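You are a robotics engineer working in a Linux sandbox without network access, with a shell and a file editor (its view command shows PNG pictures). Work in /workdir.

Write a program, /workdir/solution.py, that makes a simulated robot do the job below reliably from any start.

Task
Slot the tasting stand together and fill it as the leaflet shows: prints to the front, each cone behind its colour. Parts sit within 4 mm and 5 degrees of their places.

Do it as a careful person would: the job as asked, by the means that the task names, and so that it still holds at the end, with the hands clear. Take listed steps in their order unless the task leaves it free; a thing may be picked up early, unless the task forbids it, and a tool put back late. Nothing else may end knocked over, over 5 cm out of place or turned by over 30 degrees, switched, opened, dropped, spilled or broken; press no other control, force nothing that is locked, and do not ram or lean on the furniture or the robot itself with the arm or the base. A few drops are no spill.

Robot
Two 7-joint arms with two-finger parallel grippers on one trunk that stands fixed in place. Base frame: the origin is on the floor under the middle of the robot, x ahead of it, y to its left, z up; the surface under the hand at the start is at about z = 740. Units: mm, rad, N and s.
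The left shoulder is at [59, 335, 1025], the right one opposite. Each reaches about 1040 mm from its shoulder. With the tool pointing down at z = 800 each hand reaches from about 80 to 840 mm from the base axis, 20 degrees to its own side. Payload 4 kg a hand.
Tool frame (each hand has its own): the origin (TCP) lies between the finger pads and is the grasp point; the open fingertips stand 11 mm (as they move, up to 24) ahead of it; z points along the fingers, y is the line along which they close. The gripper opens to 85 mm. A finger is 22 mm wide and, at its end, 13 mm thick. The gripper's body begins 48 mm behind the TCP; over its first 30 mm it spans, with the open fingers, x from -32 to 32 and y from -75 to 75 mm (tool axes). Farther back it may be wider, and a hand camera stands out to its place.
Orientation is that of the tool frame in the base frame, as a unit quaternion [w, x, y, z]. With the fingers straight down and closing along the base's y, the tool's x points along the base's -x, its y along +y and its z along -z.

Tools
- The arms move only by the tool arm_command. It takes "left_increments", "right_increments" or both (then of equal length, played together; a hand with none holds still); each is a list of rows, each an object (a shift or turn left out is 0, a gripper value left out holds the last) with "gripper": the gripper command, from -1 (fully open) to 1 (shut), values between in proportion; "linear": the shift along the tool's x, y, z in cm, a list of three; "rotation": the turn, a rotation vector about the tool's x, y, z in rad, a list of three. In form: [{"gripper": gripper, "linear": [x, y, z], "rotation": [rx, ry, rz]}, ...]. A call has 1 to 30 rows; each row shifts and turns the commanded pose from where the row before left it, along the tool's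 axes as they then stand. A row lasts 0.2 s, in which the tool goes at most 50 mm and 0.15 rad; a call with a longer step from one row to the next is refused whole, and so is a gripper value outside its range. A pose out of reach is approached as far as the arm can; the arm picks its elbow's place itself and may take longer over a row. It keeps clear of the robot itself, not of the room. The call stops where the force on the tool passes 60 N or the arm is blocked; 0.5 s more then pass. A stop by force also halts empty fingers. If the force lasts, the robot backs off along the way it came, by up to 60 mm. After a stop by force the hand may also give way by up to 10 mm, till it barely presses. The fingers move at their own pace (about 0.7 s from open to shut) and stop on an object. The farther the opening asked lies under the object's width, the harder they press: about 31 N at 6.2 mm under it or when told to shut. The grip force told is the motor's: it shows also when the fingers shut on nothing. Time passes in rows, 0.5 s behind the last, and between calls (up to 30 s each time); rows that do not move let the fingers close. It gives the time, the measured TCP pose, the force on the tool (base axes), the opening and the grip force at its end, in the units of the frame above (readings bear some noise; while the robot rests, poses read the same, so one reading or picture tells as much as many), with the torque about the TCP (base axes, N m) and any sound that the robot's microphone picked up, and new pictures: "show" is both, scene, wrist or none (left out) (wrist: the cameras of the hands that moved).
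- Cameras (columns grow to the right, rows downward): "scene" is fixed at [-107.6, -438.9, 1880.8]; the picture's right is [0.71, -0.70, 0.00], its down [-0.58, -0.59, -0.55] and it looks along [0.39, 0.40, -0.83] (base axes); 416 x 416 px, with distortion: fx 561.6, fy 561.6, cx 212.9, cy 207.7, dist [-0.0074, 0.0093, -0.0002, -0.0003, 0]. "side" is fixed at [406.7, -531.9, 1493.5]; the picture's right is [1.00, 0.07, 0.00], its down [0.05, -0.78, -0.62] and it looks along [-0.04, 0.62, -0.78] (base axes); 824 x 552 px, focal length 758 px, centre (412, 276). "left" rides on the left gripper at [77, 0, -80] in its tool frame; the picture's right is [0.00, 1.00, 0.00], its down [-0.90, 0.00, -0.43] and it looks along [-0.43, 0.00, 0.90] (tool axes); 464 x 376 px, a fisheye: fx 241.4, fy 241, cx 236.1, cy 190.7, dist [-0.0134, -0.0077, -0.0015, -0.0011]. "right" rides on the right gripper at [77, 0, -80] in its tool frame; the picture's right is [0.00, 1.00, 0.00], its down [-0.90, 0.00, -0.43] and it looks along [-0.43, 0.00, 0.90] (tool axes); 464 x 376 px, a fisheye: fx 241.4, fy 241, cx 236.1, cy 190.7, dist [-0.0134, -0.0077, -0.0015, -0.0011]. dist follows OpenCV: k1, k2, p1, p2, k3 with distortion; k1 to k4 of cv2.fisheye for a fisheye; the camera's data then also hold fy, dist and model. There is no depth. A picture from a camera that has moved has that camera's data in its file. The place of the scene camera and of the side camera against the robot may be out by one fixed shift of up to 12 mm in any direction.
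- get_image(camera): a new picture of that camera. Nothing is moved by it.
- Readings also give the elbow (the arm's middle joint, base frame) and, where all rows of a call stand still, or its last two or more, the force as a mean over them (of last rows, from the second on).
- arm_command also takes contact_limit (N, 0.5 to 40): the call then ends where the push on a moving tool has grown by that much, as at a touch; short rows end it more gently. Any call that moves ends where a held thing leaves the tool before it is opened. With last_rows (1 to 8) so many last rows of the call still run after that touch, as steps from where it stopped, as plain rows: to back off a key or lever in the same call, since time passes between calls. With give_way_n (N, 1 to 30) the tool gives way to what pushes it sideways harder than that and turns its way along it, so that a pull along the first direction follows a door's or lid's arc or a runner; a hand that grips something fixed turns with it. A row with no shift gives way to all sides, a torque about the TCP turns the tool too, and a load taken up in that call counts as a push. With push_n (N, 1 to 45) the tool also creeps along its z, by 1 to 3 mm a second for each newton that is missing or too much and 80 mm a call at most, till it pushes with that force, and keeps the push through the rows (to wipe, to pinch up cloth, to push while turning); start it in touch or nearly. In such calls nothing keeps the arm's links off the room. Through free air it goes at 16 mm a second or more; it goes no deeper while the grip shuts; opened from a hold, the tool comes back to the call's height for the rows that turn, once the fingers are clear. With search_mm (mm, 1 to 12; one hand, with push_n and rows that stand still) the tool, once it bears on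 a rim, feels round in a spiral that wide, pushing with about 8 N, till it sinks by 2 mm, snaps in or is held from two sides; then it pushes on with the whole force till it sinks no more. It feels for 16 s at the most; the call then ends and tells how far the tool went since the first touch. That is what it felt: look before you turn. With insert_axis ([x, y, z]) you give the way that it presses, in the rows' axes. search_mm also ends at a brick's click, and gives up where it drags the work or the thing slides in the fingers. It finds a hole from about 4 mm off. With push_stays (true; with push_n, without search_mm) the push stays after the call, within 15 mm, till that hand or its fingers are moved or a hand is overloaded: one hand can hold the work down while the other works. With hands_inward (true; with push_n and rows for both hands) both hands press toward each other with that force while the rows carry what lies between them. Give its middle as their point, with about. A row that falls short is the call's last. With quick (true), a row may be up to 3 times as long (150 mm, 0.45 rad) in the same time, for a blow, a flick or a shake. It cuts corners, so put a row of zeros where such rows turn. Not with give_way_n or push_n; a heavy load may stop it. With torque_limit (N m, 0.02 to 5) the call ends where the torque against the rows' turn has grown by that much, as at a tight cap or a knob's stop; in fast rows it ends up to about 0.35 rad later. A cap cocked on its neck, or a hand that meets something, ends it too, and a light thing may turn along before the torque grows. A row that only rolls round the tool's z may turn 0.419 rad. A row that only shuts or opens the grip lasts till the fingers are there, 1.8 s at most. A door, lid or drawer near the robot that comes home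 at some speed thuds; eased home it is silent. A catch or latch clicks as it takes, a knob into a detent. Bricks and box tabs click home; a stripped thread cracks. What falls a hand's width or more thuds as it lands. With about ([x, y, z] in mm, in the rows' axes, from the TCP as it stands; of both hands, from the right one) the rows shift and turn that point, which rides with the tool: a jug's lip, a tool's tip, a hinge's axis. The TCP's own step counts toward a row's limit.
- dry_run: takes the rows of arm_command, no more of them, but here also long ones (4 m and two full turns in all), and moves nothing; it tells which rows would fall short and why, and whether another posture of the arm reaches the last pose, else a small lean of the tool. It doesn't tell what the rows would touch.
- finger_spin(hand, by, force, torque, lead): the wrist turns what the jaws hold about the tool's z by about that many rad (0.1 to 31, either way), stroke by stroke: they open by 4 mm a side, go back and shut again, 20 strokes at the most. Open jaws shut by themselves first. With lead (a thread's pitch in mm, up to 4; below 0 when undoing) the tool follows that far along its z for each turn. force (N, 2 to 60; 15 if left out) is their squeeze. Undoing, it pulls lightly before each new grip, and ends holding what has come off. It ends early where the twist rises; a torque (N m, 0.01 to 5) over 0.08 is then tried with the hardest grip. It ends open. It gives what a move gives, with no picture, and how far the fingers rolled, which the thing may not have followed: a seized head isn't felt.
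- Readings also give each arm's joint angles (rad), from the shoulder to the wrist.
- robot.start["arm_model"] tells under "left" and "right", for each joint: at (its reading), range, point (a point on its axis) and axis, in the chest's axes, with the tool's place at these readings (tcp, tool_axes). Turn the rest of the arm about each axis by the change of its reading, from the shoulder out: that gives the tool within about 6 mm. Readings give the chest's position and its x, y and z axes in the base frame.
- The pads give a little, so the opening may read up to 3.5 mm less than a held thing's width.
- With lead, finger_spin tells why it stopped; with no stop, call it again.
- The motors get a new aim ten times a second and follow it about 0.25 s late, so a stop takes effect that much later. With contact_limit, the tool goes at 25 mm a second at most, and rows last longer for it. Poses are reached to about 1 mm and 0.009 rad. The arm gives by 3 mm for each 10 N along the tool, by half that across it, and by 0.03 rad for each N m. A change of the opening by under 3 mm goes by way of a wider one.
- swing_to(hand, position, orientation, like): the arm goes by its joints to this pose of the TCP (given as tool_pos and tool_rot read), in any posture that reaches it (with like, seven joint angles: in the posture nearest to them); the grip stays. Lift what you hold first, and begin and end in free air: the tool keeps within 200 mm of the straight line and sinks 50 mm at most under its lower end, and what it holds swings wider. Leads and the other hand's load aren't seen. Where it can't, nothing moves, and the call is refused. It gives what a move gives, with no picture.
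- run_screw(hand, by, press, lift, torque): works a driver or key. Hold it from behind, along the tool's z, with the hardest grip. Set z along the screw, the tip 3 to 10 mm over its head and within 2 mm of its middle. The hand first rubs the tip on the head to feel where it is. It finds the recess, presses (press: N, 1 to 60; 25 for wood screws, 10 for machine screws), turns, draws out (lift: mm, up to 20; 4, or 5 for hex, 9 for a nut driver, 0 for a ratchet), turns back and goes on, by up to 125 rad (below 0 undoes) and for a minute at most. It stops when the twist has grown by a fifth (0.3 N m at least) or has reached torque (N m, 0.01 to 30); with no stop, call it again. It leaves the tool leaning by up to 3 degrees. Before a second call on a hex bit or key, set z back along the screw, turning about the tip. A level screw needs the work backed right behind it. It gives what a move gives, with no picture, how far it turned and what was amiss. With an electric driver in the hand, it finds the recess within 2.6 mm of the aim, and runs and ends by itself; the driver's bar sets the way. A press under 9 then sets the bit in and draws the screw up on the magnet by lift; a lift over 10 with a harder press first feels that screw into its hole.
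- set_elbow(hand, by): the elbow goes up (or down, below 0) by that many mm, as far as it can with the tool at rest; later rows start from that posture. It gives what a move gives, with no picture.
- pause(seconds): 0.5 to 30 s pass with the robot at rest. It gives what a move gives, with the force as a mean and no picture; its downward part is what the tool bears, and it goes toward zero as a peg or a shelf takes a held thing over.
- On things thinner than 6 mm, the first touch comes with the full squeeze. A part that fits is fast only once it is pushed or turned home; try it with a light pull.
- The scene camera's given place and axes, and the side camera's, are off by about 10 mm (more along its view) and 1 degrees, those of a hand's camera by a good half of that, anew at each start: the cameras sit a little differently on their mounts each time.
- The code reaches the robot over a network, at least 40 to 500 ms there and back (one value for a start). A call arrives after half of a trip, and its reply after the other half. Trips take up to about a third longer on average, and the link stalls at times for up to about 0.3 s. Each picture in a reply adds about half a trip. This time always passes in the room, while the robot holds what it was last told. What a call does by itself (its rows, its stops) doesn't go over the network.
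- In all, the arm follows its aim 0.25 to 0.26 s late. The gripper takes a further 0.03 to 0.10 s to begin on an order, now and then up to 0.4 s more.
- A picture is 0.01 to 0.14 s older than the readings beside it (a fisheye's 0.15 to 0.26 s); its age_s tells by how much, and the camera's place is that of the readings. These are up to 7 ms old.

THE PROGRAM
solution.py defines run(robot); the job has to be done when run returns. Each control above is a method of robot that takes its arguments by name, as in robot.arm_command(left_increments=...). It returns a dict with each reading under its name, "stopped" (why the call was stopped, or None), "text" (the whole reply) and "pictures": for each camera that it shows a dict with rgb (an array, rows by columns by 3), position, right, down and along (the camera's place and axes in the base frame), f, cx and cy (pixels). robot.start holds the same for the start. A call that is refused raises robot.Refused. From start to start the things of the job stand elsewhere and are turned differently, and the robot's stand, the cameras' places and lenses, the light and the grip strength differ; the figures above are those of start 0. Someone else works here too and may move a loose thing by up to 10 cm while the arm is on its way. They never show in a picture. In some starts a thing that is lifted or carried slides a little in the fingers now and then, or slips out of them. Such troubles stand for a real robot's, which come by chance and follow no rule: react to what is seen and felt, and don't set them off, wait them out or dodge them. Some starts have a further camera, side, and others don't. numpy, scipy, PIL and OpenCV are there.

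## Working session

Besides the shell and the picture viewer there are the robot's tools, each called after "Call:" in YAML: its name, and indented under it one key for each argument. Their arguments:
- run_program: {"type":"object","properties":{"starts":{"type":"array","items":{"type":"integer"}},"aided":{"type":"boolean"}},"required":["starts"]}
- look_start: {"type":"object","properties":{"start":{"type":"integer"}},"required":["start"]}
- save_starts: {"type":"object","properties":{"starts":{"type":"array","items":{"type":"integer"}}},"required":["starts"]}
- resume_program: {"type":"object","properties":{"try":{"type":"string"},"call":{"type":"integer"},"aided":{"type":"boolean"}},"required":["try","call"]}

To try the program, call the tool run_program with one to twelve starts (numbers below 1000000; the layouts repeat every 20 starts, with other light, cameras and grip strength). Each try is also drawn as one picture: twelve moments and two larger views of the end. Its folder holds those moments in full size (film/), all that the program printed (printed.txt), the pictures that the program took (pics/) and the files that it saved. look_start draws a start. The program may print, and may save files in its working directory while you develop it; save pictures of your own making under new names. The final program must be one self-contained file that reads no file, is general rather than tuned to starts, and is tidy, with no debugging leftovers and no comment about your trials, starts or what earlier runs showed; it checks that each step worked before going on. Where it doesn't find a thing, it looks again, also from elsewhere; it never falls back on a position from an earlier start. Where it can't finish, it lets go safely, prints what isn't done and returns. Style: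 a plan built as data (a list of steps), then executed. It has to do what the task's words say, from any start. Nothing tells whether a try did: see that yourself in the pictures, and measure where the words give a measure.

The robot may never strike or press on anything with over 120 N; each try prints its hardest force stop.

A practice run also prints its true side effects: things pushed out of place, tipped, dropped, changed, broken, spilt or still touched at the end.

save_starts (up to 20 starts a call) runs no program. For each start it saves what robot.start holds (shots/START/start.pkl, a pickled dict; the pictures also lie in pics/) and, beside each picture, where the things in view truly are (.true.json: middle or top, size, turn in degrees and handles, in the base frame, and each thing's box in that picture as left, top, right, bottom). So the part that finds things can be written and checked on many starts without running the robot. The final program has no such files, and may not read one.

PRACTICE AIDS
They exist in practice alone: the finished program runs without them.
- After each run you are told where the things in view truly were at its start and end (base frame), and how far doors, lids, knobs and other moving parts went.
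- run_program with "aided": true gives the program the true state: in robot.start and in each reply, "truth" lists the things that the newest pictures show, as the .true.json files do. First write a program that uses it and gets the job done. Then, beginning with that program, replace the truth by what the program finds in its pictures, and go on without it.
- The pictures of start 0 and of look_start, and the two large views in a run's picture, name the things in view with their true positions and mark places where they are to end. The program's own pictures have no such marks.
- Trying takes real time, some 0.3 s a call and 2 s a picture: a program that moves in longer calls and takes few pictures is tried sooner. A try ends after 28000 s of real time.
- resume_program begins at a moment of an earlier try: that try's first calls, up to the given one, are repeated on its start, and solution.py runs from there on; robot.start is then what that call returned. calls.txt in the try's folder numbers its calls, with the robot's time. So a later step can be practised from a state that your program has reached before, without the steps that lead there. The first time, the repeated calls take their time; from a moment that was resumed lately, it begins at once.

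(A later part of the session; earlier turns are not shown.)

View /workdir/v.png

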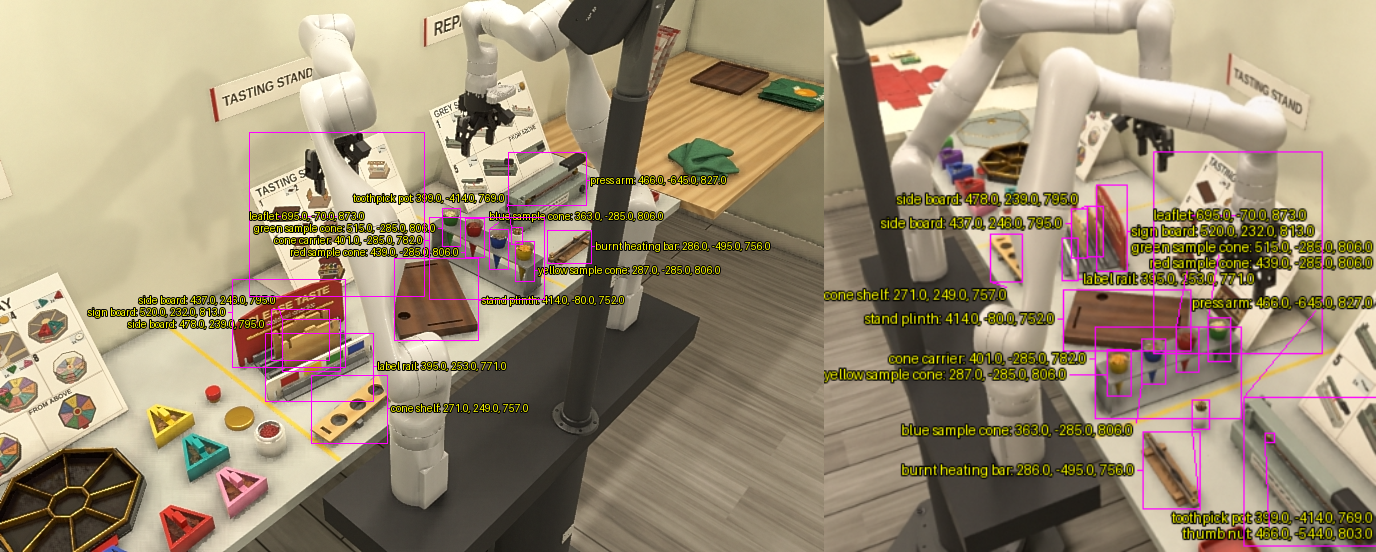

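```bash
mkdir -p /workdir/dev; cd /workdir; cat > dev/lib.py <<'E'
import numpy as np, pickle, time, cv2
from scipy.spatial.transform import Rotation as Rot
def qR(q): return Rot.from_quat([q[1],q[2],q[3],q[0]]).as_matrix()
def Rq(R):
    q=Rot.from_matrix(R).as_quat(); return [float(q[3]),float(q[0]),float(q[1]),float(q[2])]
def rv(v): return Rot.from_rotvec(v).as_matrix()
def Rz(a): return rv([0,0,a])
DOWN=np.diag([-1.,1,-1])
def down(yaw=0,pitch=0,roll=0):
    # yaw deg about z; pitch>0: fingers lean towards the heading
    return Rz(np.radians(yaw))@rv([0,-np.radians(pitch),0])@rv([np.radians(roll),0,0])@DOWN
class Bot:
    def __init__(s,robot):
        s.robot=robot; s.r=robot.start; s.shots=[]
        s.truth={}; s.note(robot.start)
    def note(s,r):
        if 'left_tool_pos' in r: s.r=r
        if 'truth' in r: s.tl=r['truth']
        return r
    def thing(s,name,i=0):
        return [t for t in s.tl if t['name']==name][i]
    def pose(s,h): return np.array(s.r[h+'_tool_pos']),qR(s.r[h+'_tool_rot'])
    def rows(s,p0,R0,p1,R1,step=40,turn=0.14):
        w=Rot.from_matrix(R0.T@R1).as_rotvec()
        n=max(1,int(np.ceil(np.linalg.norm(p1-p0)/step)),int(np.ceil(np.linalg.norm(w)/turn)))
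        out=[];R=R0
        for i in range(n):
            out.append({'linear':(R.T@(p1-p0)/n/10).tolist(),'rotation':(w/n).tolist()}); R=R@rv(w/n)
        return out
    def move(s,h,p,R=None,step=40,grip=None,**kw):
        p0,R0=s.pose(h); R=R0 if R is None else R
        rows=s.rows(p0,R0,np.array(p,float),R,step)
        if grip is not None: rows[0]['gripper']=grip
        for i in range(0,len(rows),30):
            r=s.note(s.robot.arm_command(**{h+'_increments':rows[i:i+30]},**kw))
            if r['stopped']: print('STOP',r['stopped']); break
        p1,R1=s.pose(h)
        print(h,'to',np.round(p,1),'err',np.round(p1-p,1),np.round(Rot.from_matrix(R1@R.T).as_rotvec(),3),'F',r[h+'_force'],'w',r[h+'_grip_width'],'q',r[h+'_joint angles'])
        return r
    def grip(s,h,g,n=1):
        r=s.note(s.robot.arm_command(**{h+'_increments':[{'gripper':g}]*n}))
        print('grip',r[h+'_grip_width'],r[h+'_grasp_force'],r[h+'_force'],r[h+'_torque'])
        return r
    def snap(s,cam,tag=''):
        r=s.robot.get_image(camera=cam); s.note(r)
        pic=r['pictures'][cam]
        s.shots.append(dict(tag=tag,cam=cam,pic=pic,read={k:v for k,v in s.r.items() if k not in('pictures','text')},truth=r.get('truth')))
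        pickle.dump(s.shots,open('shots.pkl','wb'))
        return pic
    def look(s,h,target,dist,R,tag=''):
        al=R@np.array([-0.431,0,0.902]); c=np.array(target)-al*dist
        s.move(h,c-R@np.array([77,0,-80.]),R)
        return s.snap(h,tag)
def project(pic,P):
    d=np.asarray(P,float)-pic['position']
    x=d@pic['right'];y=d@pic['down'];z=d@pic['along']
    if pic.get('model')=='fisheye':
        r=np.hypot(x,y)+1e-9; t=np.arctan2(r,z);k=pic['dist'];t2=t*t
        td=t*(1+t2*(k[0]+t2*(k[1]+t2*(k[2]+t2*k[3]))))
        return np.stack([pic['f']*td*x/r+pic['cx'],pic['fy']*td*y/r+pic['cy']],-1)
    return np.stack([pic['f']*x/z+pic['cx'],pic.get('fy',pic['f'])*y/z+pic['cy']],-1)
def rectify(pic,o,u,v,w,h,res):
    a,b=np.meshgrid(np.arange(-w/2,w/2,res),np.arange(-h/2,h/2,res))
    P=np.array(o)+a[...,None]*np.array(u)+b[...,None]*np.array(v)
    q=project(pic,P).astype(np.float32)
    return cv2.remap(pic['rgb'],q[...,0],q[...,1],cv2.INTER_CUBIC)
E
cat > solution.py <<'E'
import sys; sys.path.insert(0,'/workdir/dev')
from lib import *
def run(robot):
    b=Bot(robot)
    L=b.thing('leaflet'); c=np.array(L['centre']); a=np.radians(L['yaw'])
    u=np.array([np.cos(a),np.sin(a),0]); f=np.array([-np.sin(a),np.cos(a),0]); v=(193*f+[0,0,265])/328
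    b.move('right',[450,-400,1100])
    for du,dv in [(-140,60),(-45,60),(50,60),(145,60),(145,-60),(50,-60),(-45,-60),(-140,-60)]:
        b.look('left',c+du*u+dv*v,170,down(L['yaw']+90,20),'leaf')
    b.move('left',[450,200,1050],down())
E
```

```text
(no output)
```

Call:
run_program:
  starts: [0]
  aided: true

```text
start 0: the program ran to its end; ended at 25 s after 18 calls; force stops 0; side effects: none; picture: runs/004_start0/film.png
truly, at the start (base frame, mm): stand plinth middle [402.0, -9.0, 752.0], turned -92.0 degrees; side board middle [446.0, 304.0, 795.0], turned -75.0 degrees; side board middle [487.0, 315.0, 795.0], turned -75.0 degrees; label rail middle [406.0, 293.0, 771.0], turned -75.0 degrees; sign board middle [528.0, 326.0, 813.0], turned -75.0 degrees; cone shelf middle [260.0, 316.0, 757.0], turned -86.0 degrees; red sample cone middle [451.0, -218.0, 806.0], turned -83.0 degrees; yellow sample cone middle [300.0, -237.0, 806.0], turned -83.0 degrees; green sample cone middle [526.0, -209.0, 806.0], turned -83.0 degrees; blue sample cone middle [375.0, -227.0, 806.0], turned -83.0 degrees; toothpick pot middle [529.0, -5.0, 769.0], turned -116.0 degrees; cone carrier middle [413.0, -223.0, 782.0], turned -83.0 degrees; board rest middle [467.0, 310.0, 752.0], turned -75.0 degrees; leaflet middle [697.0, -14.0, 873.0], turned -92.0 degrees; shelf rest middle [260.0, 316.0, 747.0], turned -86.0 degrees; cover knob middle [506.0, 500.0, 753.0], turned 90.0 degrees
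truly, at the end (base frame, mm): stand plinth middle [402.0, -9.0, 752.0], turned -92.0 degrees; side board middle [446.0, 304.0, 795.0], turned -75.0 degrees; side board middle [487.0, 315.0, 795.0], turned -75.0 degrees; label rail middle [406.0, 293.0, 771.0], turned -75.0 degrees; sign board middle [528.0, 326.0, 813.0], turned -75.0 degrees; cone shelf middle [260.0, 316.0, 757.0], turned -86.0 degrees; red sample cone middle [451.0, -218.0, 806.0], turned -83.0 degrees; yellow sample cone middle [300.0, -237.0, 806.0], turned -83.0 degrees; green sample cone middle [526.0, -209.0, 806.0], turned -83.0 degrees; blue sample cone middle [375.0, -227.0, 806.0], turned -83.0 degrees; toothpick pot middle [529.0, -5.0, 769.0], turned -116.0 degrees; board rest middle [467.0, 310.0, 752.0], turned -75.0 degrees; press arm middle [466.0, -595.0, 827.0], turned -90.0 degrees; cloth cover middle [466.0, -610.0, 798.0], turned -90.0 degrees; cone carrier middle [413.0, -223.0, 782.0], turned -83.0 degrees; shelf rest middle [260.0, 316.0, 747.0], turned -86.0 degrees
right to [ 450 -400 1100] err [ 1.2 -1.   1.3] [ 0.002 -0.     0.   ] F [0.1, -0.5, -0.4] w 85.3 q [-0.845, 0.318, -0.923, 1.431, 0.25, 1.515, 3.074]
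left to [715.6 125.4 991.7] err [-0.1  0.7 -0.2] [ 0.001 -0.003 -0.004] F [-0.3, 0.0, 0.7] w 85.0 q [0.11, 0.777, -0.543, 1.033, 0.572, 1.122, 2.546]
left to [712.3  30.5 991.7] err [-1.  -1.8  0.8] [-0.001 -0.001  0.004] F [0.0, 0.4, 0.0] w 85.0 q [0.321, 0.873, -0.503, 0.822, 0.599, 1.243, 2.447]
left to [709.  -64.4 991.7] err [ 0.2  0.3 -0.6] [ 0.     0.005 -0.002] F [1.4, 0.9, 1.0] w 85.0 q [0.534, 1.047, -0.463, 0.426, 0.62, 1.438, 2.456]
left to [ 705.7 -159.4  991.7] err [ 3.1 59.9  0.1] [-0.002 -0.005 -0.002] F [0.4, 0.8, 0.6] w 85.0 q [0.656, 1.203, -0.429, 0.047, 0.632, 1.606, 2.538]
left to [ 635.1 -156.9  894.7] err [-0.6 -0.6  0.1] [0.    0.005 0.   ] F [-1.0, -0.8, -0.8] w 85.0 q [0.684, 1.079, -0.41, 0.672, 0.646, 1.23, 2.173]
left to [638.4 -62.  894.7] err [-1.3  1.8 -0.2] [-0.006 -0.005 -0.003] F [-0.2, -0.5, -0.1] w 85.0 q [0.496, 0.892, -0.421, 1.094, 0.656, 1.0, 2.145]
left to [641.7  33.  894.7] err [-0.6 -0.3 -2. ] [0.006 0.001 0.003] F [-0.4, 0.3, 0.8] w 85.0 q [0.325, 0.789, -0.435, 1.321, 0.66, 0.876, 2.199]
left to [645.  127.9 894.7] err [ 1.6 -0.6  1.8] [ 0.002 -0.001  0.003] F [0.0, -0.8, -0.9] w 85.0 q [0.119, 0.712, -0.471, 1.477, 0.649, 0.775, 2.32]
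left to [ 450  200 1050] err [-1.7  2.8  2.3] [-0.006 -0.008 -0.004] F [-0.5, 0.5, 0.5] w 85.0 q [-0.216, 0.316, -0.719, 1.545, 0.209, 1.351, 2.623]
```

```bash
cd /workdir; python3 -c "
import sys; sys.path.insert(0,'dev')
from lib import *
S=pickle.load(open('runs/004_start0/shots.pkl','rb'))
ims=[cv2.resize(s['pic']['rgb'][::-1,::-1][110:,60:404],None,fx=2.4,fy=2.4,interpolation=cv2.INTER_CUBIC) for s in S]
cv2.imwrite('v.png',np.vstack([np.hstack([ims[0],ims[1]]),np.hstack([ims[2],ims[7]])])[...,::-1])
cv2.imwrite('v2.png',np.vstack([np.hstack([ims[6],ims[5]]),np.hstack([ims[4],ims[3]])])[...,::-1])
"
```

```text
(no output)
```

View /workdir/v.png

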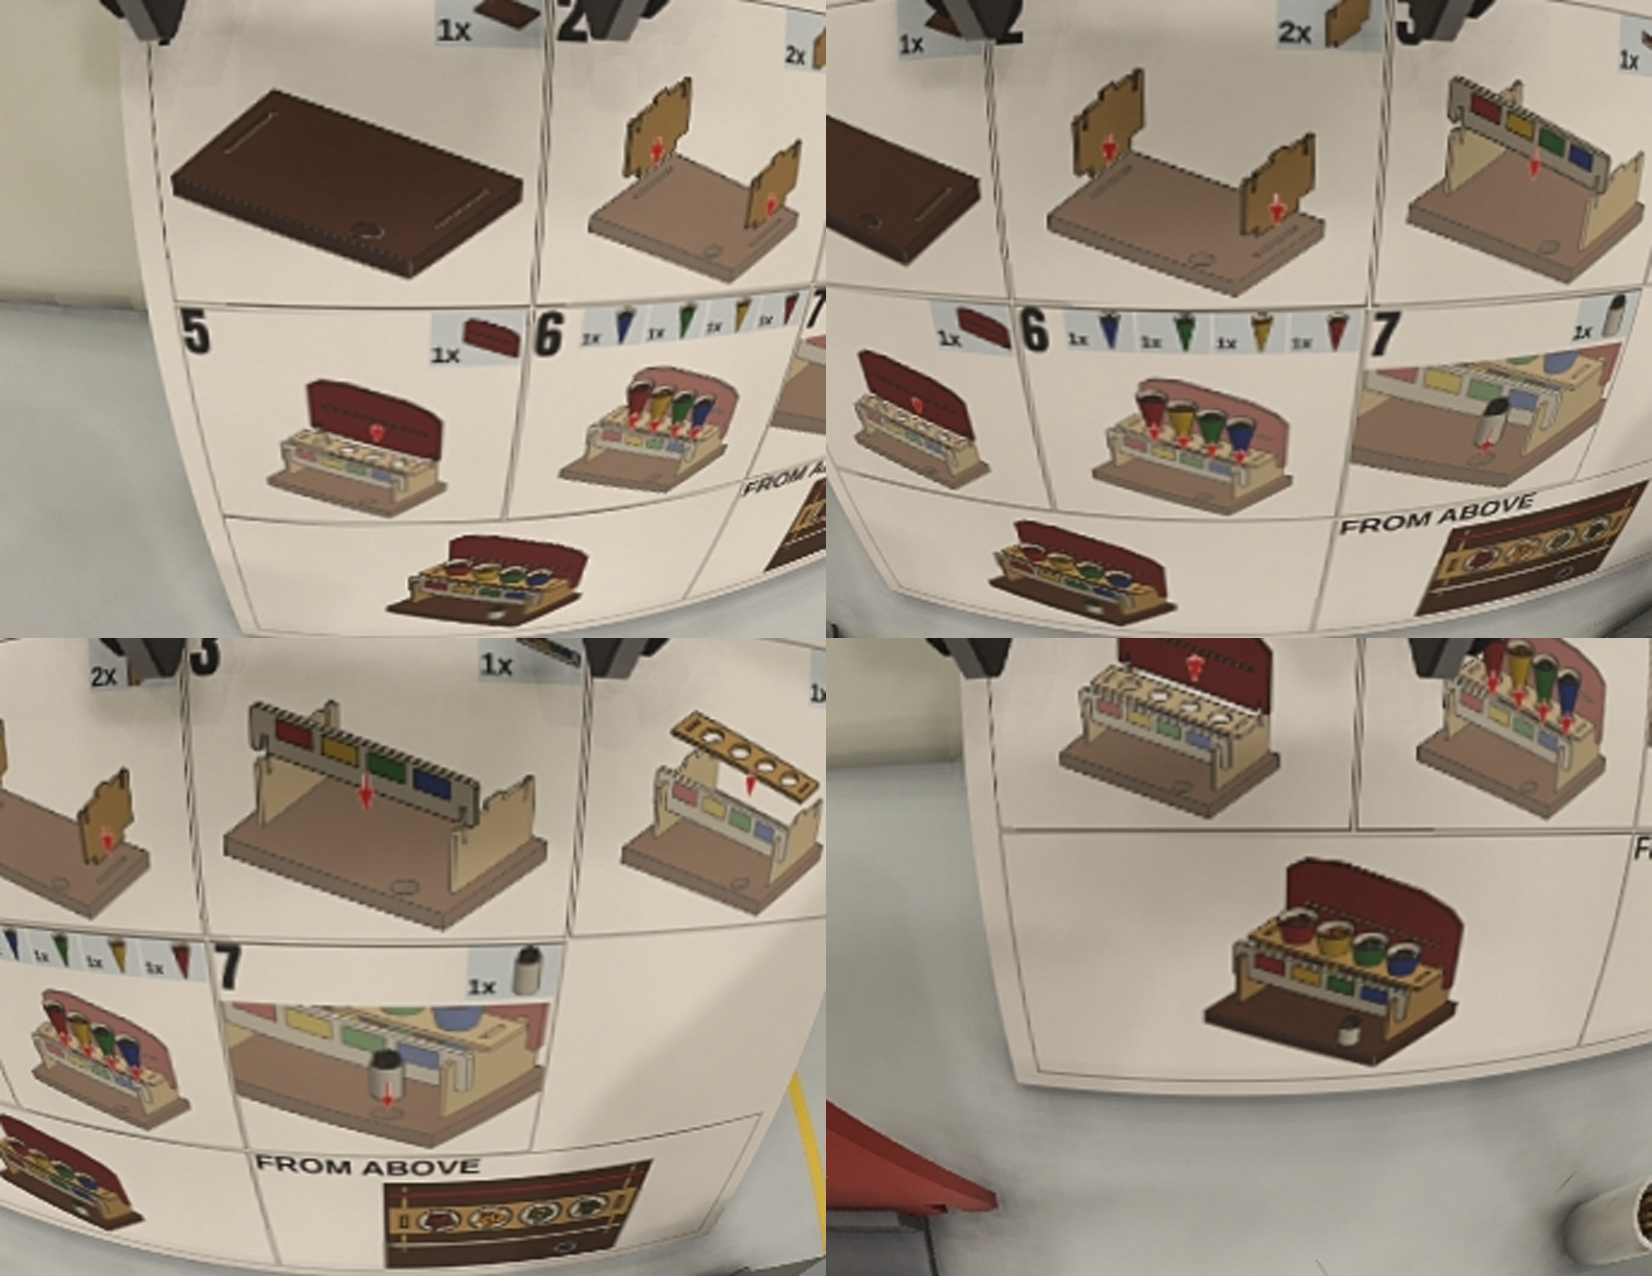

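View /workdir/v2.png

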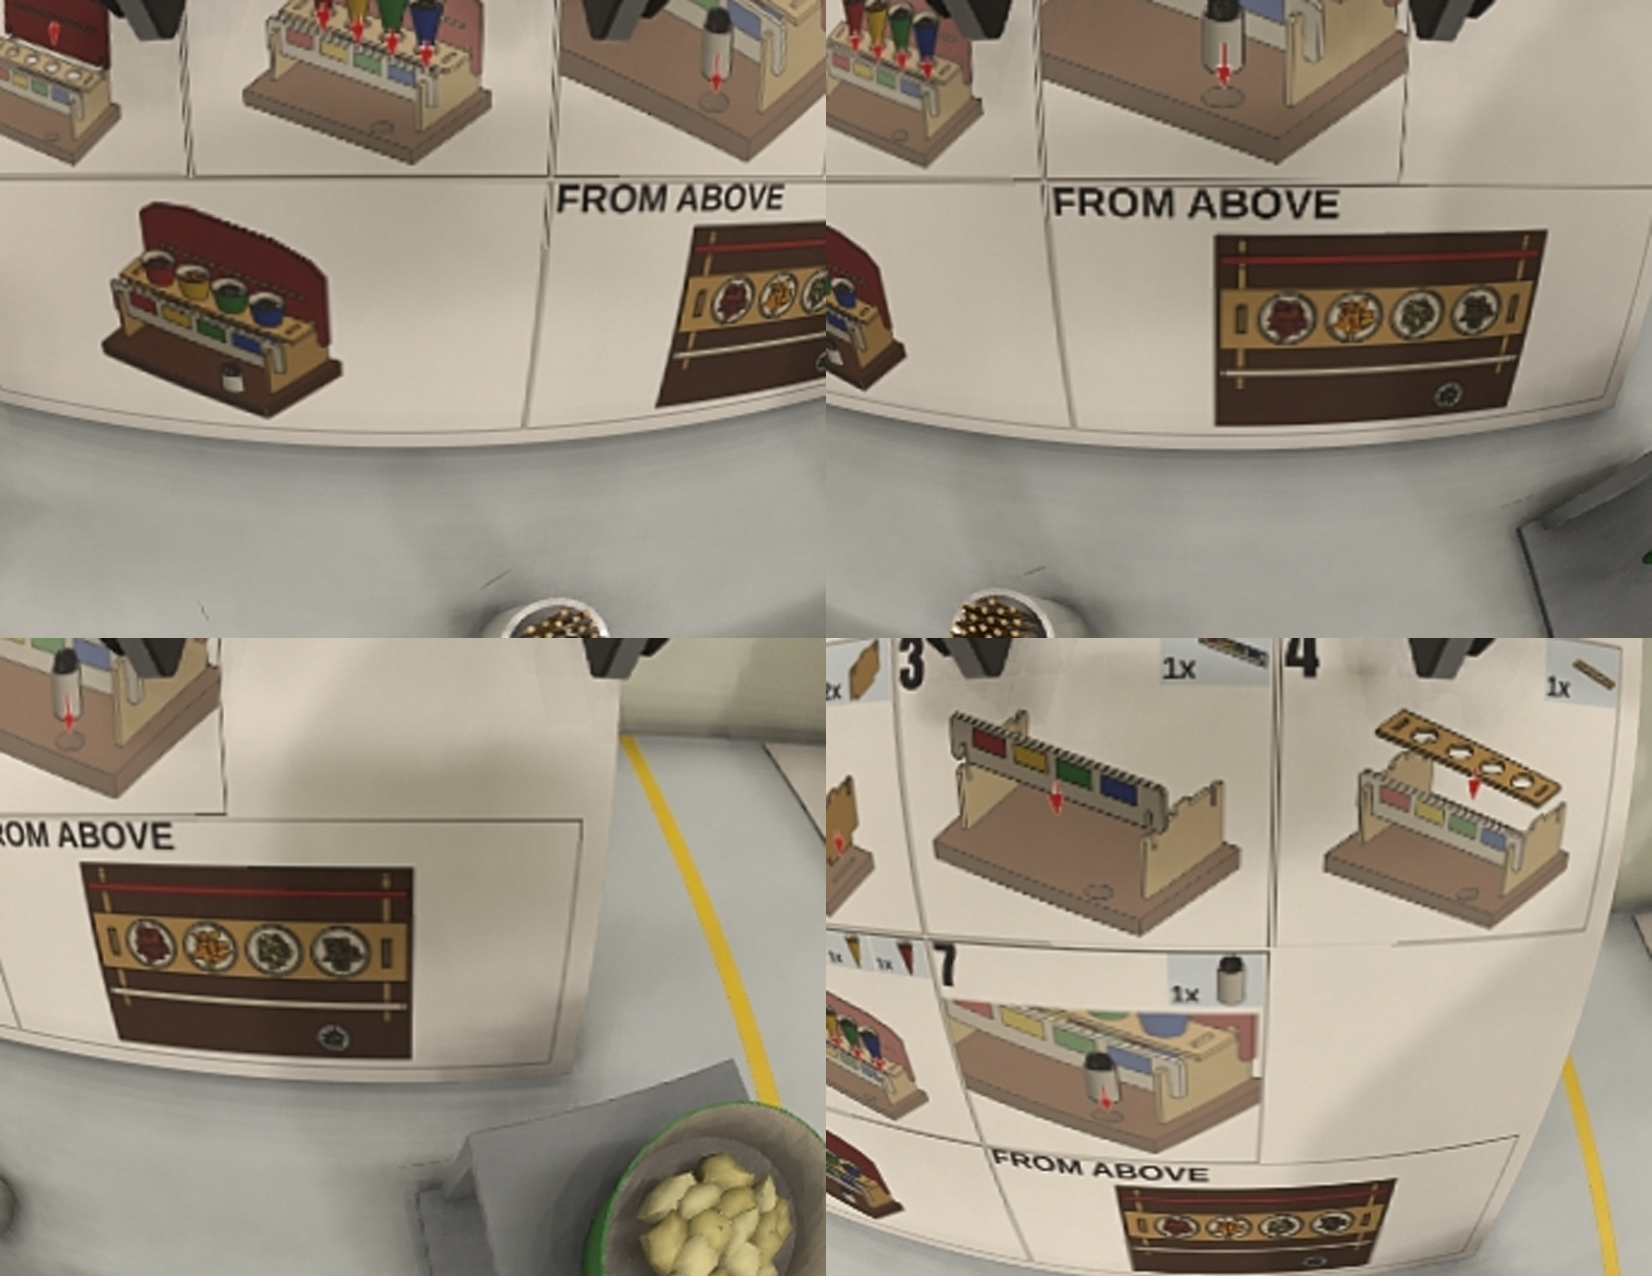

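```bash
cd /workdir; cat > solution.py <<'E'
import sys; sys.path.insert(0,'/workdir/dev')
from lib import *
import builtins
def run(robot):
    b=Bot(robot); T={t['name']:np.array(t['centre']) for t in b.tl}
    log=open('log.txt','w'); import lib; lib.print=lambda *a: builtins.print(*a,file=log,flush=True)
    P=T['stand plinth']+[0,0,12]
    b.move('right',[450,-400,1100])
    for yaw,pitch,d in [(0,0,260),(0,-20,230),(-45,0,240),(-90,0,250),(-135,0,250),(-170,0,250),(-90,-20,200)]:
        b.look('left',P,d,down(yaw,pitch),'plinth')
    b.move('left',[400,100,1000],down(-45))
    for yaw,pitch,d in [(-90,0,200),(-45,0,220),(0,0,200),(0,-20,180)]:
        b.look('left',T['cone shelf'],d,down(yaw,pitch),'shelf')
    b.move('left',[400,300,1000],down(0))
    for yaw,pitch,d in [(15,0,240),(15,20,220),(-30,0,240),(-75,0,240),(-120,0,240),(-165,0,240)]:
        b.look('left',T['board rest']+[0,0,60],d,down(yaw,pitch),'rack')
    b.move('left',[450,350,1080],down(-60))
    for yaw,pitch,d in [(0,0,260),(0,-20,230),(-45,0,240),(-90,0,250),(-135,0,250),(-170,0,250),(-90,-20,200)]:
        b.look('right',P,d,down(yaw,pitch),'plinth')
    b.move('right',[400,-100,1000],down(-90))
    for yaw,pitch,d in [(-83,0,220),(-83,25,220),(-40,0,220),(0,0,220)]:
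        b.look('right',T['cone carrier']+[0,0,50],d,down(yaw,pitch),'cones')
    b.move('right',[400,-100,1000],down(0))
    for yaw,pitch,d in [(0,0,170),(0,15,170)]:
        b.look('right',T['toothpick pot'],d,down(yaw,pitch),'pot')
    b.snap('side','side');b.snap('scene','scene')
E
```

```text
(no output)
```

Call:
run_program:
  starts: [0]
  aided: true

```text
start 0: the program ran to its end; ended at 91 s after 68 calls; force stops 0; side effects: none; picture: runs/005_start0/film.png
truly, at the start (base frame, mm): stand plinth middle [402.0, -9.0, 752.0], turned -92.0 degrees; side board middle [446.0, 304.0, 795.0], turned -75.0 degrees; side board middle [487.0, 315.0, 795.0], turned -75.0 degrees; label rail middle [406.0, 293.0, 771.0], turned -75.0 degrees; sign board middle [528.0, 326.0, 813.0], turned -75.0 degrees; cone shelf middle [260.0, 316.0, 757.0], turned -86.0 degrees; red sample cone middle [451.0, -218.0, 806.0], turned -83.0 degrees; yellow sample cone middle [300.0, -237.0, 806.0], turned -83.0 degrees; green sample cone middle [526.0, -209.0, 806.0], turned -83.0 degrees; blue sample cone middle [375.0, -227.0, 806.0], turned -83.0 degrees; toothpick pot middle [529.0, -5.0, 769.0], turned -116.0 degrees; cone carrier middle [413.0, -223.0, 782.0], turned -83.0 degrees; board rest middle [467.0, 310.0, 752.0], turned -75.0 degrees; leaflet middle [697.0, -14.0, 873.0], turned -92.0 degrees; shelf rest middle [260.0, 316.0, 747.0], turned -86.0 degrees; cover knob middle [506.0, 500.0, 753.0], turned 90.0 degrees
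truly, at the end (base frame, mm): stand plinth middle [402.0, -9.0, 752.0], turned -92.0 degrees; side board middle [446.0, 304.0, 795.0], turned -75.0 degrees; side board middle [487.0, 315.0, 795.0], turned -75.0 degrees; label rail middle [406.0, 293.0, 771.0], turned -75.0 degrees; sign board middle [528.0, 326.0, 813.0], turned -75.0 degrees; cone shelf middle [260.0, 316.0, 757.0], turned -86.0 degrees; red sample cone middle [451.0, -218.0, 806.0], turned -83.0 degrees; yellow sample cone middle [300.0, -237.0, 806.0], turned -83.0 degrees; green sample cone middle [526.0, -209.0, 806.0], turned -83.0 degrees; blue sample cone middle [375.0, -227.0, 806.0], turned -83.0 degrees; toothpick pot middle [529.0, -5.0, 769.0], turned -116.0 degrees; leaflet middle [697.0, -14.0, 873.0], turned -92.0 degrees; cone carrier middle [413.0, -223.0, 782.0], turned -83.0 degrees; board rest middle [467.0, 310.0, 752.0], turned -75.0 degrees; cover knob middle [506.0, 500.0, 753.0], turned 90.0 degrees; jar lid middle [421.0, 500.0, 746.0], turned 90.0 degrees
```

```bash
cd /workdir; cut -c1-150 runs/005_start0/log.txt | sed 's/ F .* w [0-9.]*//' | awk 'NR%3==0'; cat > dev/sheet.py <<'E'
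import sys; sys.path.insert(0,'/workdir/dev')
from lib import *
def sheet(ims,n,out='/workdir/v.png',sc=1):
    ims=[cv2.resize(i,None,fx=sc,fy=sc,interpolation=cv2.INTER_CUBIC) if sc!=1 else i for i in ims]
    H=max(i.shape[0] for i in ims);W=max(i.shape[1] for i in ims)
    ims=[np.pad(i,((0,H-i.shape[0]),(0,W-i.shape[1]),(0,0))) for i in ims]
    while len(ims)%n: ims.append(ims[0]*0)
    cv2.imwrite(out,np.vstack([np.hstack(ims[i:i+n]) for i in range(0,len(ims),n)])[...,::-1])
if __name__=='__main__':
    S=pickle.load(open(sys.argv[1]+'/shots.pkl','rb'))
    sheet([S[int(i)]['pic']['rgb'] for i in sys.argv[4:]],int(sys.argv[2]),sc=float(sys.argv[3]))
E
python3 dev/sheet.py runs/005_start0 4 1 0 3 5 7 9 11 12 14 16 24 25 29
```

```text
left to [424.8  -9.  891.3] err [-1.2 -0.8  3.3] [-0.005 -0.001 -0.003] q [0.298, 0.888, -0.686, 1.227, 0.258, 1.41, 2.232]
left to [423.7  12.7 909.5] err [-18.4   6.9  -0.4] [-0.004 -0.002  0.608] q [0.138, 1.48, -2.059, 1.637, 1.438, 2.047, 3.0
left to [ 400  100 1000] err [-0.4  1.6  2.1] [-0.007 -0.001 -0.009] q [-0.215, 0.96, -1.763, 1.646, 0.944, 1.677, 2.407]
left to [250.8 316.  857.4] err [-0.9 -2.4 -0.3] [-0.002  0.006 -0.002] q [-0.93, 0.951, -1.813, 2.52, 1.005, 1.203, 1.587]
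left to [441.5 303.2 948.5] err [ 0.9  1.4 -0.4] [-0.001  0.006  0.005] q [-0.789, 0.942, -1.66, 1.824, 0.935, 1.494, 1.836]
left to [460.2 335.5 948.5] err [-3.  -1.8  1. ] [ 0.002 -0.004  0.13 ] q [-0.67, 1.379, -2.119, 1.794, 1.234, 2.046, 3.063
left to [ 450  350 1080] err [  3.1 -12.6 -66.7] [-0.003 -0.012 -0.066] q [-0.698, 1.229, -2.14, 1.681, 1.127, 2.053, 3.06]
right to [383.3   9.7 900.5] err [-0.1 -1.2  1.5] [-0.002  0.001 -0.005] q [0.435, 0.599, -0.581, 1.637, 0.372, 1.019, 1.216]
right to [432.3  -3.7 909.5] err [-0.3  1.9 -1.6] [ 0.    -0.002 -0.   ] q [0.71, 0.567, -0.016, 1.545, 0.01, 1.026, -0.553]
right to [ 410.8 -205.3  950.4] err [ 0.1 -1.1  2.1] [0.001 0.007 0.005] q [-0.098, 0.314, -0.552, 1.862, 0.187, 1.023, 1.168
right to [ 395.2 -223.   950.4] err [-0.5  0.  -0.5] [-0.004  0.006 -0.002] q [-0.51, 0.431, -1.107, 1.918, 0.442, 1.072, 
right to [513.6  -5.  840.8] err [0.9 0.5 0.2] [ 0.004 -0.003 -0.001] q [0.321, 0.787, -0.656, 1.621, 0.897, 0.853, 1.749]
```

View /workdir/v.png

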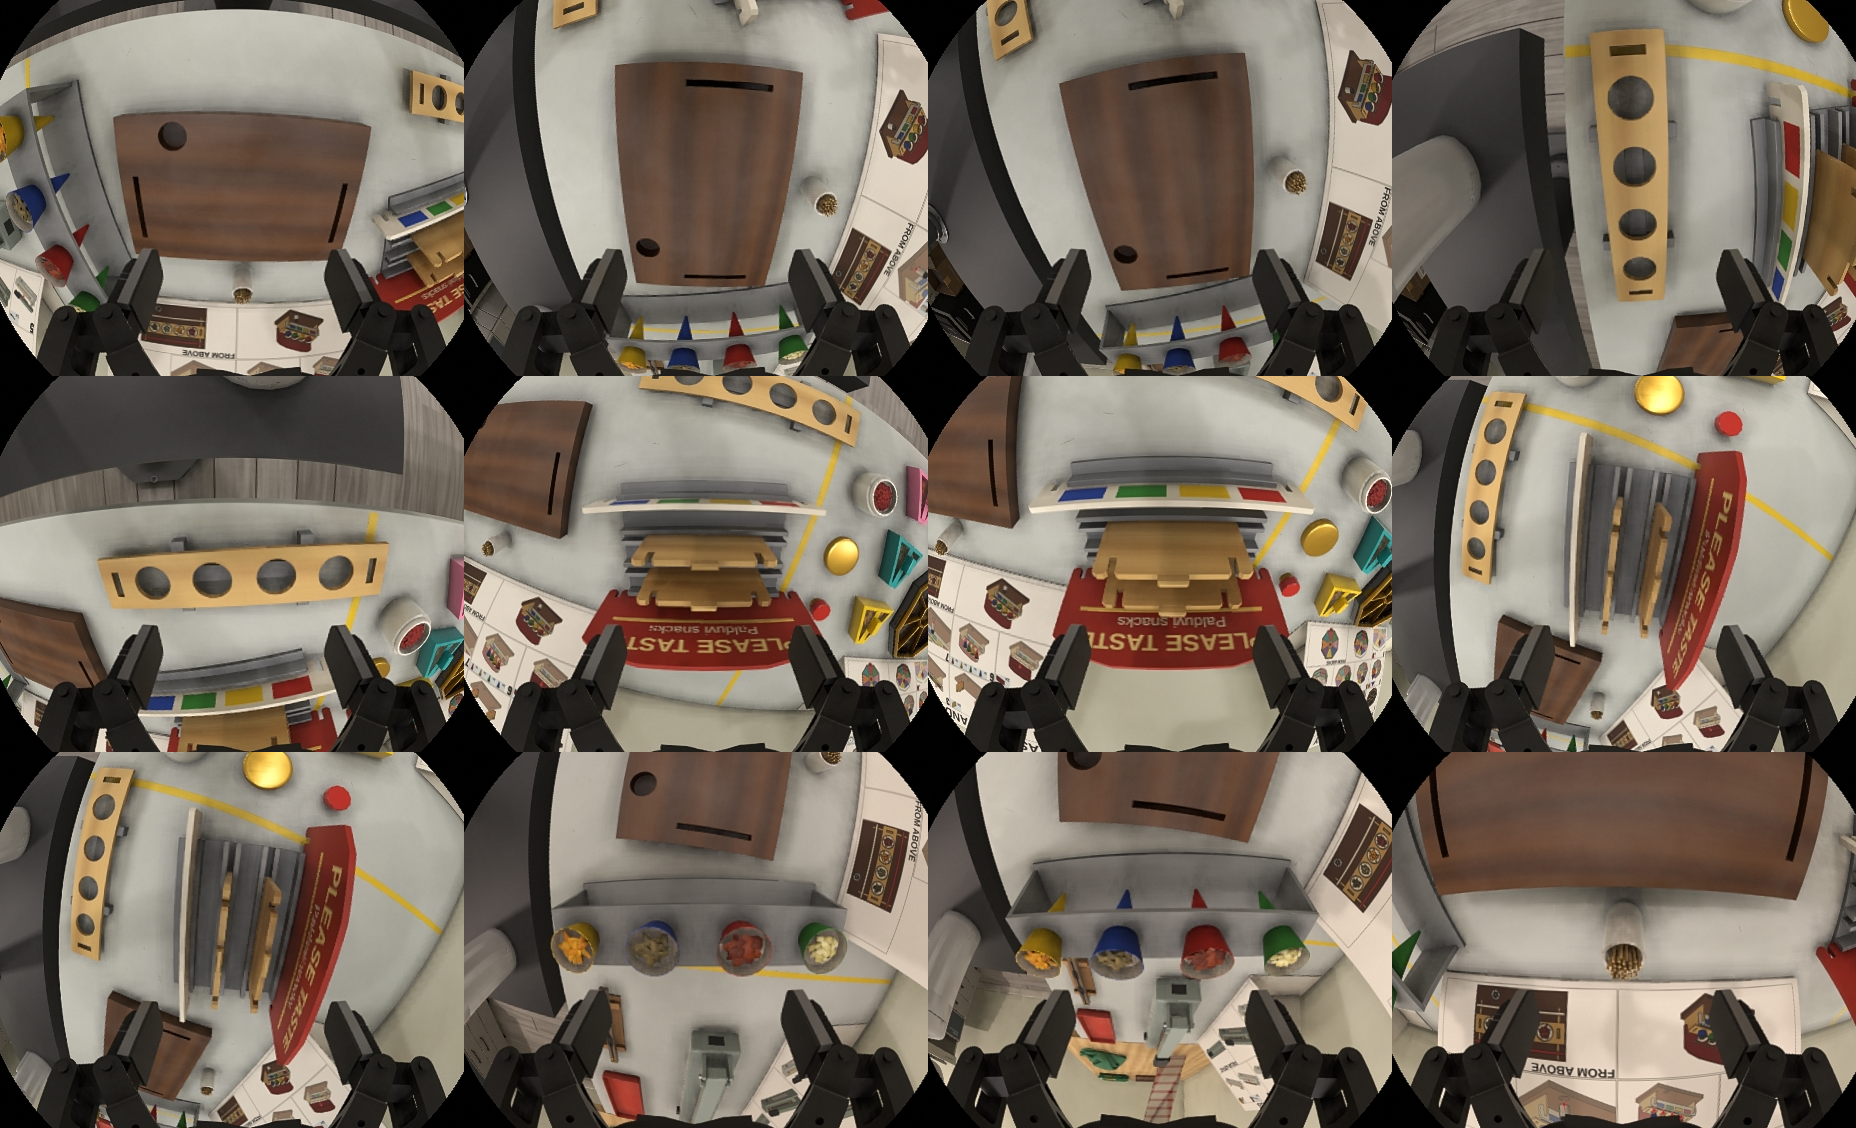

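```bash
cd /workdir; python3 -c "
import sys; sys.path.insert(0,'dev')
from sheet import *
S=pickle.load(open('runs/005_start0/shots.pkl','rb'))
for i in (0,3,12,17,20,25):
    p=S[i]['pic'];h=S[i]['cam'];R=qR(S[i]['read'][h+'_tool_rot']);t=np.array(S[i]['read'][h+'_tool_pos'])
    print(h,np.round(R.T@(p['position']-t),2),np.round(R.T@p['right'],4),np.round(R.T@p['along'],4),p['age_s'])
sheet([S[12]['pic']['rgb'][70:300,90:400],S[25]['pic']['rgb'][70:300,70:380],S[3]['pic']['rgb'][50:280,100:410],S[7]['pic']['rgb'][10:240,100:410]],2,sc=2.7)
"
```

```text
left [ 76.64   0.55 -79.65] [ 1.0e-04  1.0e+00 -1.1e-03] [-0.4293  0.001   0.9032] 0.189
left [ 75.58  -0.68 -79.02] [ 1.1e-03  1.0e+00 -8.0e-04] [-0.426   0.0012  0.9046] 0.214
left [ 76.74   0.11 -79.58] [ 0.e+00  1.e+00 -8.e-04] [-4.277e-01  7.000e-04  9.038e-01] 0.22
right [ 76.44   0.56 -80.95] [ 8.e-04  1.e+00 -1.e-03] [-0.4297  0.0012  0.903 ] 0.196
right [ 78.05  -0.61 -80.54] [4.e-03 1.e+00 1.e-04] [-0.428   0.0017  0.9038] 0.178
right [ 7.747e+01  4.000e-02 -8.066e+01] [ 0.0012  1.     -0.0012] [-0.4288  0.0017  0.9034] 0.19
```

View /workdir/v.png

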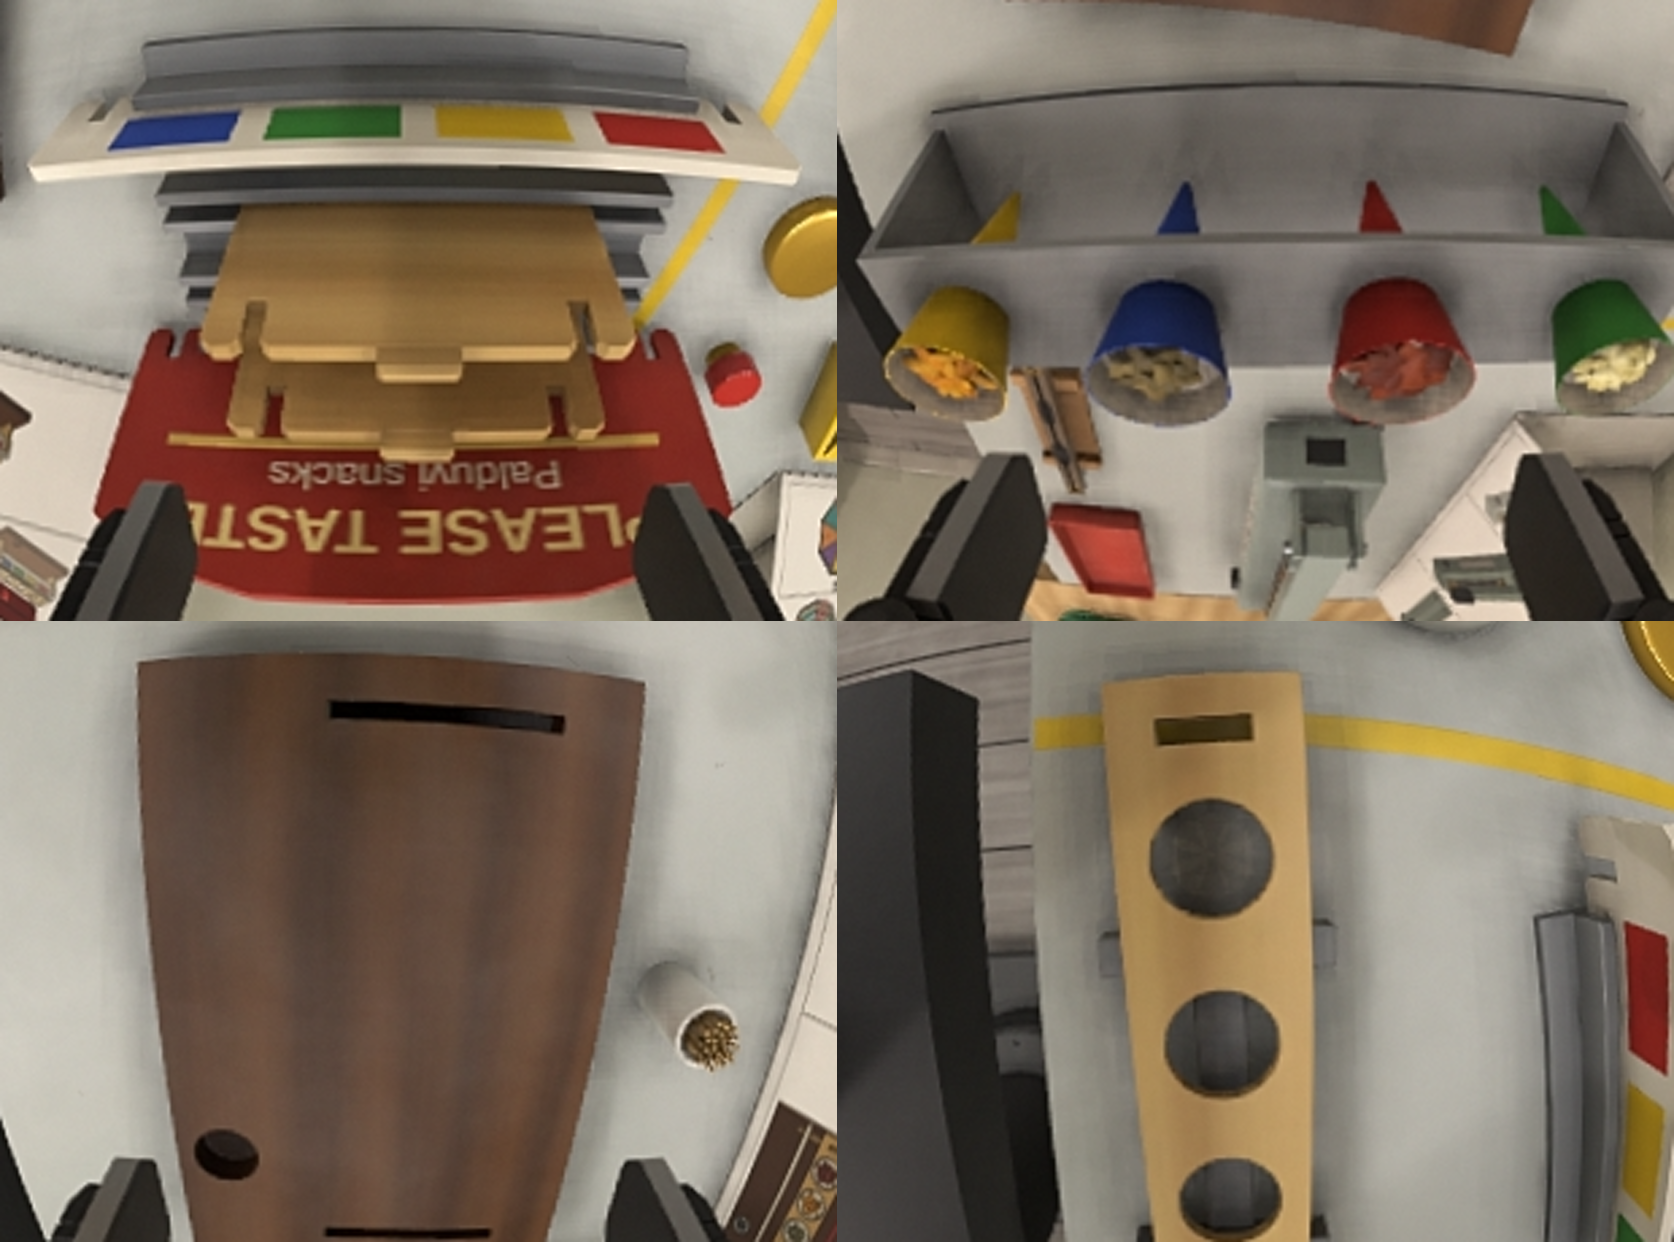

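```bash
cd /workdir; python3 -c "
import sys; sys.path.insert(0,'dev')
from lib import *
np.set_printoptions(suppress=True)
for s in range(20):
    st=pickle.load(open(f'shots/{s}/start.pkl','rb'))
    o=[]
    for h in ('left','right'):
        p=st['pictures'][h];R=qR(st[h+'_tool_rot']);t=np.array(st[h+'_tool_pos'])
        o+=[np.round(R.T@(p['position']-t),1),np.round(R.T@p['along'],3)]
    m=st['arm_model']['left']
    print(s,*o,p['f'],p['cx'],p['cy'],p['rgb'].shape[:2],m['point'][0],st['chest position'])
ims=[pickle.load(open(f'shots/{s}/start.pkl','rb'))['pictures']['left']['rgb'] for s in range(1,20)]
from sheet import sheet
sheet(ims+[ims[0]*0],5,sc=0.75)
"
```

```text
0 [ 76.9  -0.2 -79.3] [-0.431  0.002  0.902] [ 76.8   0.4 -80.8] [-0.43   0.003  0.903] 241.4 236.1 190.7 (376, 464) [60.0, 330.0, -128.4] [0.0, 0.0, 1024.8]
1 [ 77.3  -0.  -79.5] [-0.432 -0.001  0.902] [ 76.7   0.3 -80.5] [-0.431  0.     0.902] 241.4 236.1 190.7 (376, 464) [60.0, 330.0, -128.4] [-0.0, 0.1, 1024.8]
2 [ 73.4   0.  -71.5] [-0.429 -0.001  0.903] [ 76.5  -0.9 -80.9] [-0.428 -0.001  0.904] 241.4 236.1 190.7 (376, 464) [60.0, 330.0, -128.4] [0.0, -0.0, 1025.0]
3 [ 77.3  -0.3 -79.6] [-0.428  0.001  0.904] [ 74.8   0.5 -77. ] [-0.429  0.001  0.904] 241.4 236.1 190.7 (376, 464) [60.0, 330.0, -128.4] [0.1, 0.1, 1024.7]
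4 [ 77.    0.1 -79.4] [-0.431  0.     0.902] [ 76.4  -0.4 -81.1] [-0.43   0.001  0.903] 241.4 236.1 190.7 (376, 464) [60.0, 330.0, -128.4] [-0.0, 0.0, 1024.9]
5 [ 76.6   0.1 -79.2] [-0.431 -0.     0.902] [ 77.6   0.2 -80.9] [-0.43  -0.002  0.903] 241.4 236.1 190.7 (376, 464) [60.0, 330.0, -128.4] [-0.0, 0.2, 1024.9]
6 [ 76.9  -0.1 -79.5] [-0.43  -0.001  0.903] [ 76.7   0.4 -80.8] [-0.43  -0.001  0.903] 241.4 236.1 190.7 (376, 464) [60.0, 330.0, -128.4] [0.1, 0.0, 1024.9]
7 [ 76.9  -0.3 -79.4] [-0.43   0.001  0.903] [ 77.2   0.3 -80.5] [-0.43   0.001  0.903] 241.4 236.1 190.7 (376, 464) [60.0, 330.0, -128.4] [0.0, -0.1, 1024.9]
8 [ 77.1   0.2 -79.5] [-0.431  0.001  0.902] [ 77.   -0.5 -80.5] [-0.431  0.002  0.902] 241.4 236.1 190.7 (376, 464) [60.0, 330.0, -128.4] [0.1, 0.0, 1024.8]
9 [ 77.1  -0.1 -79.3] [-0.43  -0.001  0.903] [ 76.3  -0.6 -80.5] [-0.43  -0.001  0.903] 241.4 236.1 190.7 (376, 464) [60.0, 330.0, -128.4] [-0.1, -0.1, 1024.9]
10 [ 76.8  -0.2 -79.6] [-0.43   0.002  0.903] [ 76.7  -0.3 -80.9] [-0.43   0.     0.903] 241.4 236.1 190.7 (376, 464) [60.0, 330.0, -128.4] [0.1, -0.2, 1024.9]
11 [ 77.   -0.3 -79.5] [-0.431  0.002  0.902] [ 83.7  -0.4 -77.3] [-0.43   0.001  0.903] 241.4 236.1 190.7 (376, 464) [60.0, 330.0, -128.4] [-0.2, 0.2, 1024.6]
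12 [ 77.    0.3 -79.4] [-0.429  0.001  0.903] [ 77.3  -0.5 -80.8] [-0.43   0.002  0.903] 241.4 236.1 190.7 (376, 464) [60.0, 330.0, -128.4] [-0.2, -0.1, 1024.8]
13 [ 77.5  -0.2 -79.4] [-0.43  -0.     0.903] [ 76.5  -0.1 -80.6] [-0.429 -0.001  0.903] 241.4 236.1 190.7 (376, 464) [60.0, 330.0, -128.4] [-0.3, 0.0, 1024.8]
14 [ 76.9   0.  -79.3] [-0.43  -0.     0.903] [ 77.    0.4 -80.7] [-0.43  -0.     0.903] 241.4 236.1 190.7 (376, 464) [60.0, 330.0, -128.4] [0.0, 0.1, 1024.7]
15 [ 76.7  -0.2 -79.8] [-0.43  -0.001  0.903] [ 76.9  -0.4 -80.6] [-0.431 -0.001  0.902] 241.4 236.1 190.7 (376, 464) [60.0, 330.0, -128.4] [0.0, -0.0, 1024.9]
16 [ 76.8  -0.1 -79.5] [-0.43  -0.     0.903] [ 77.6  -0.3 -80. ] [-0.429  0.001  0.903] 241.4 236.1 190.7 (376, 464) [60.0, 330.0, -128.4] [-0.2, 0.0, 1024.7]
17 [ 77.3  -0.4 -79.4] [-0.429  0.001  0.903] [ 76.5   0.5 -80.6] [-0.429  0.001  0.903] 241.4 236.1 190.7 (376, 464) [60.0, 330.0, -128.4] [-0.1, 0.1, 1024.6]
18 [ 76.8   0.2 -79.4] [-0.43   0.001  0.903] [ 77.1  -0.5 -80.6] [-0.43   0.001  0.903] 241.4 236.1 190.7 (376, 464) [60.0, 330.0, -128.4] [0.1, -0.0, 1024.9]
19 [ 76.9   0.3 -79.4] [-0.432 -0.001  0.902] [ 77.3  -0.7 -80.8] [-0.431 -0.     0.902] 241.4 236.1 190.7 (376, 464) [60.0, 330.0, -128.4] [-0.1, 0.0, 1024.8]
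```

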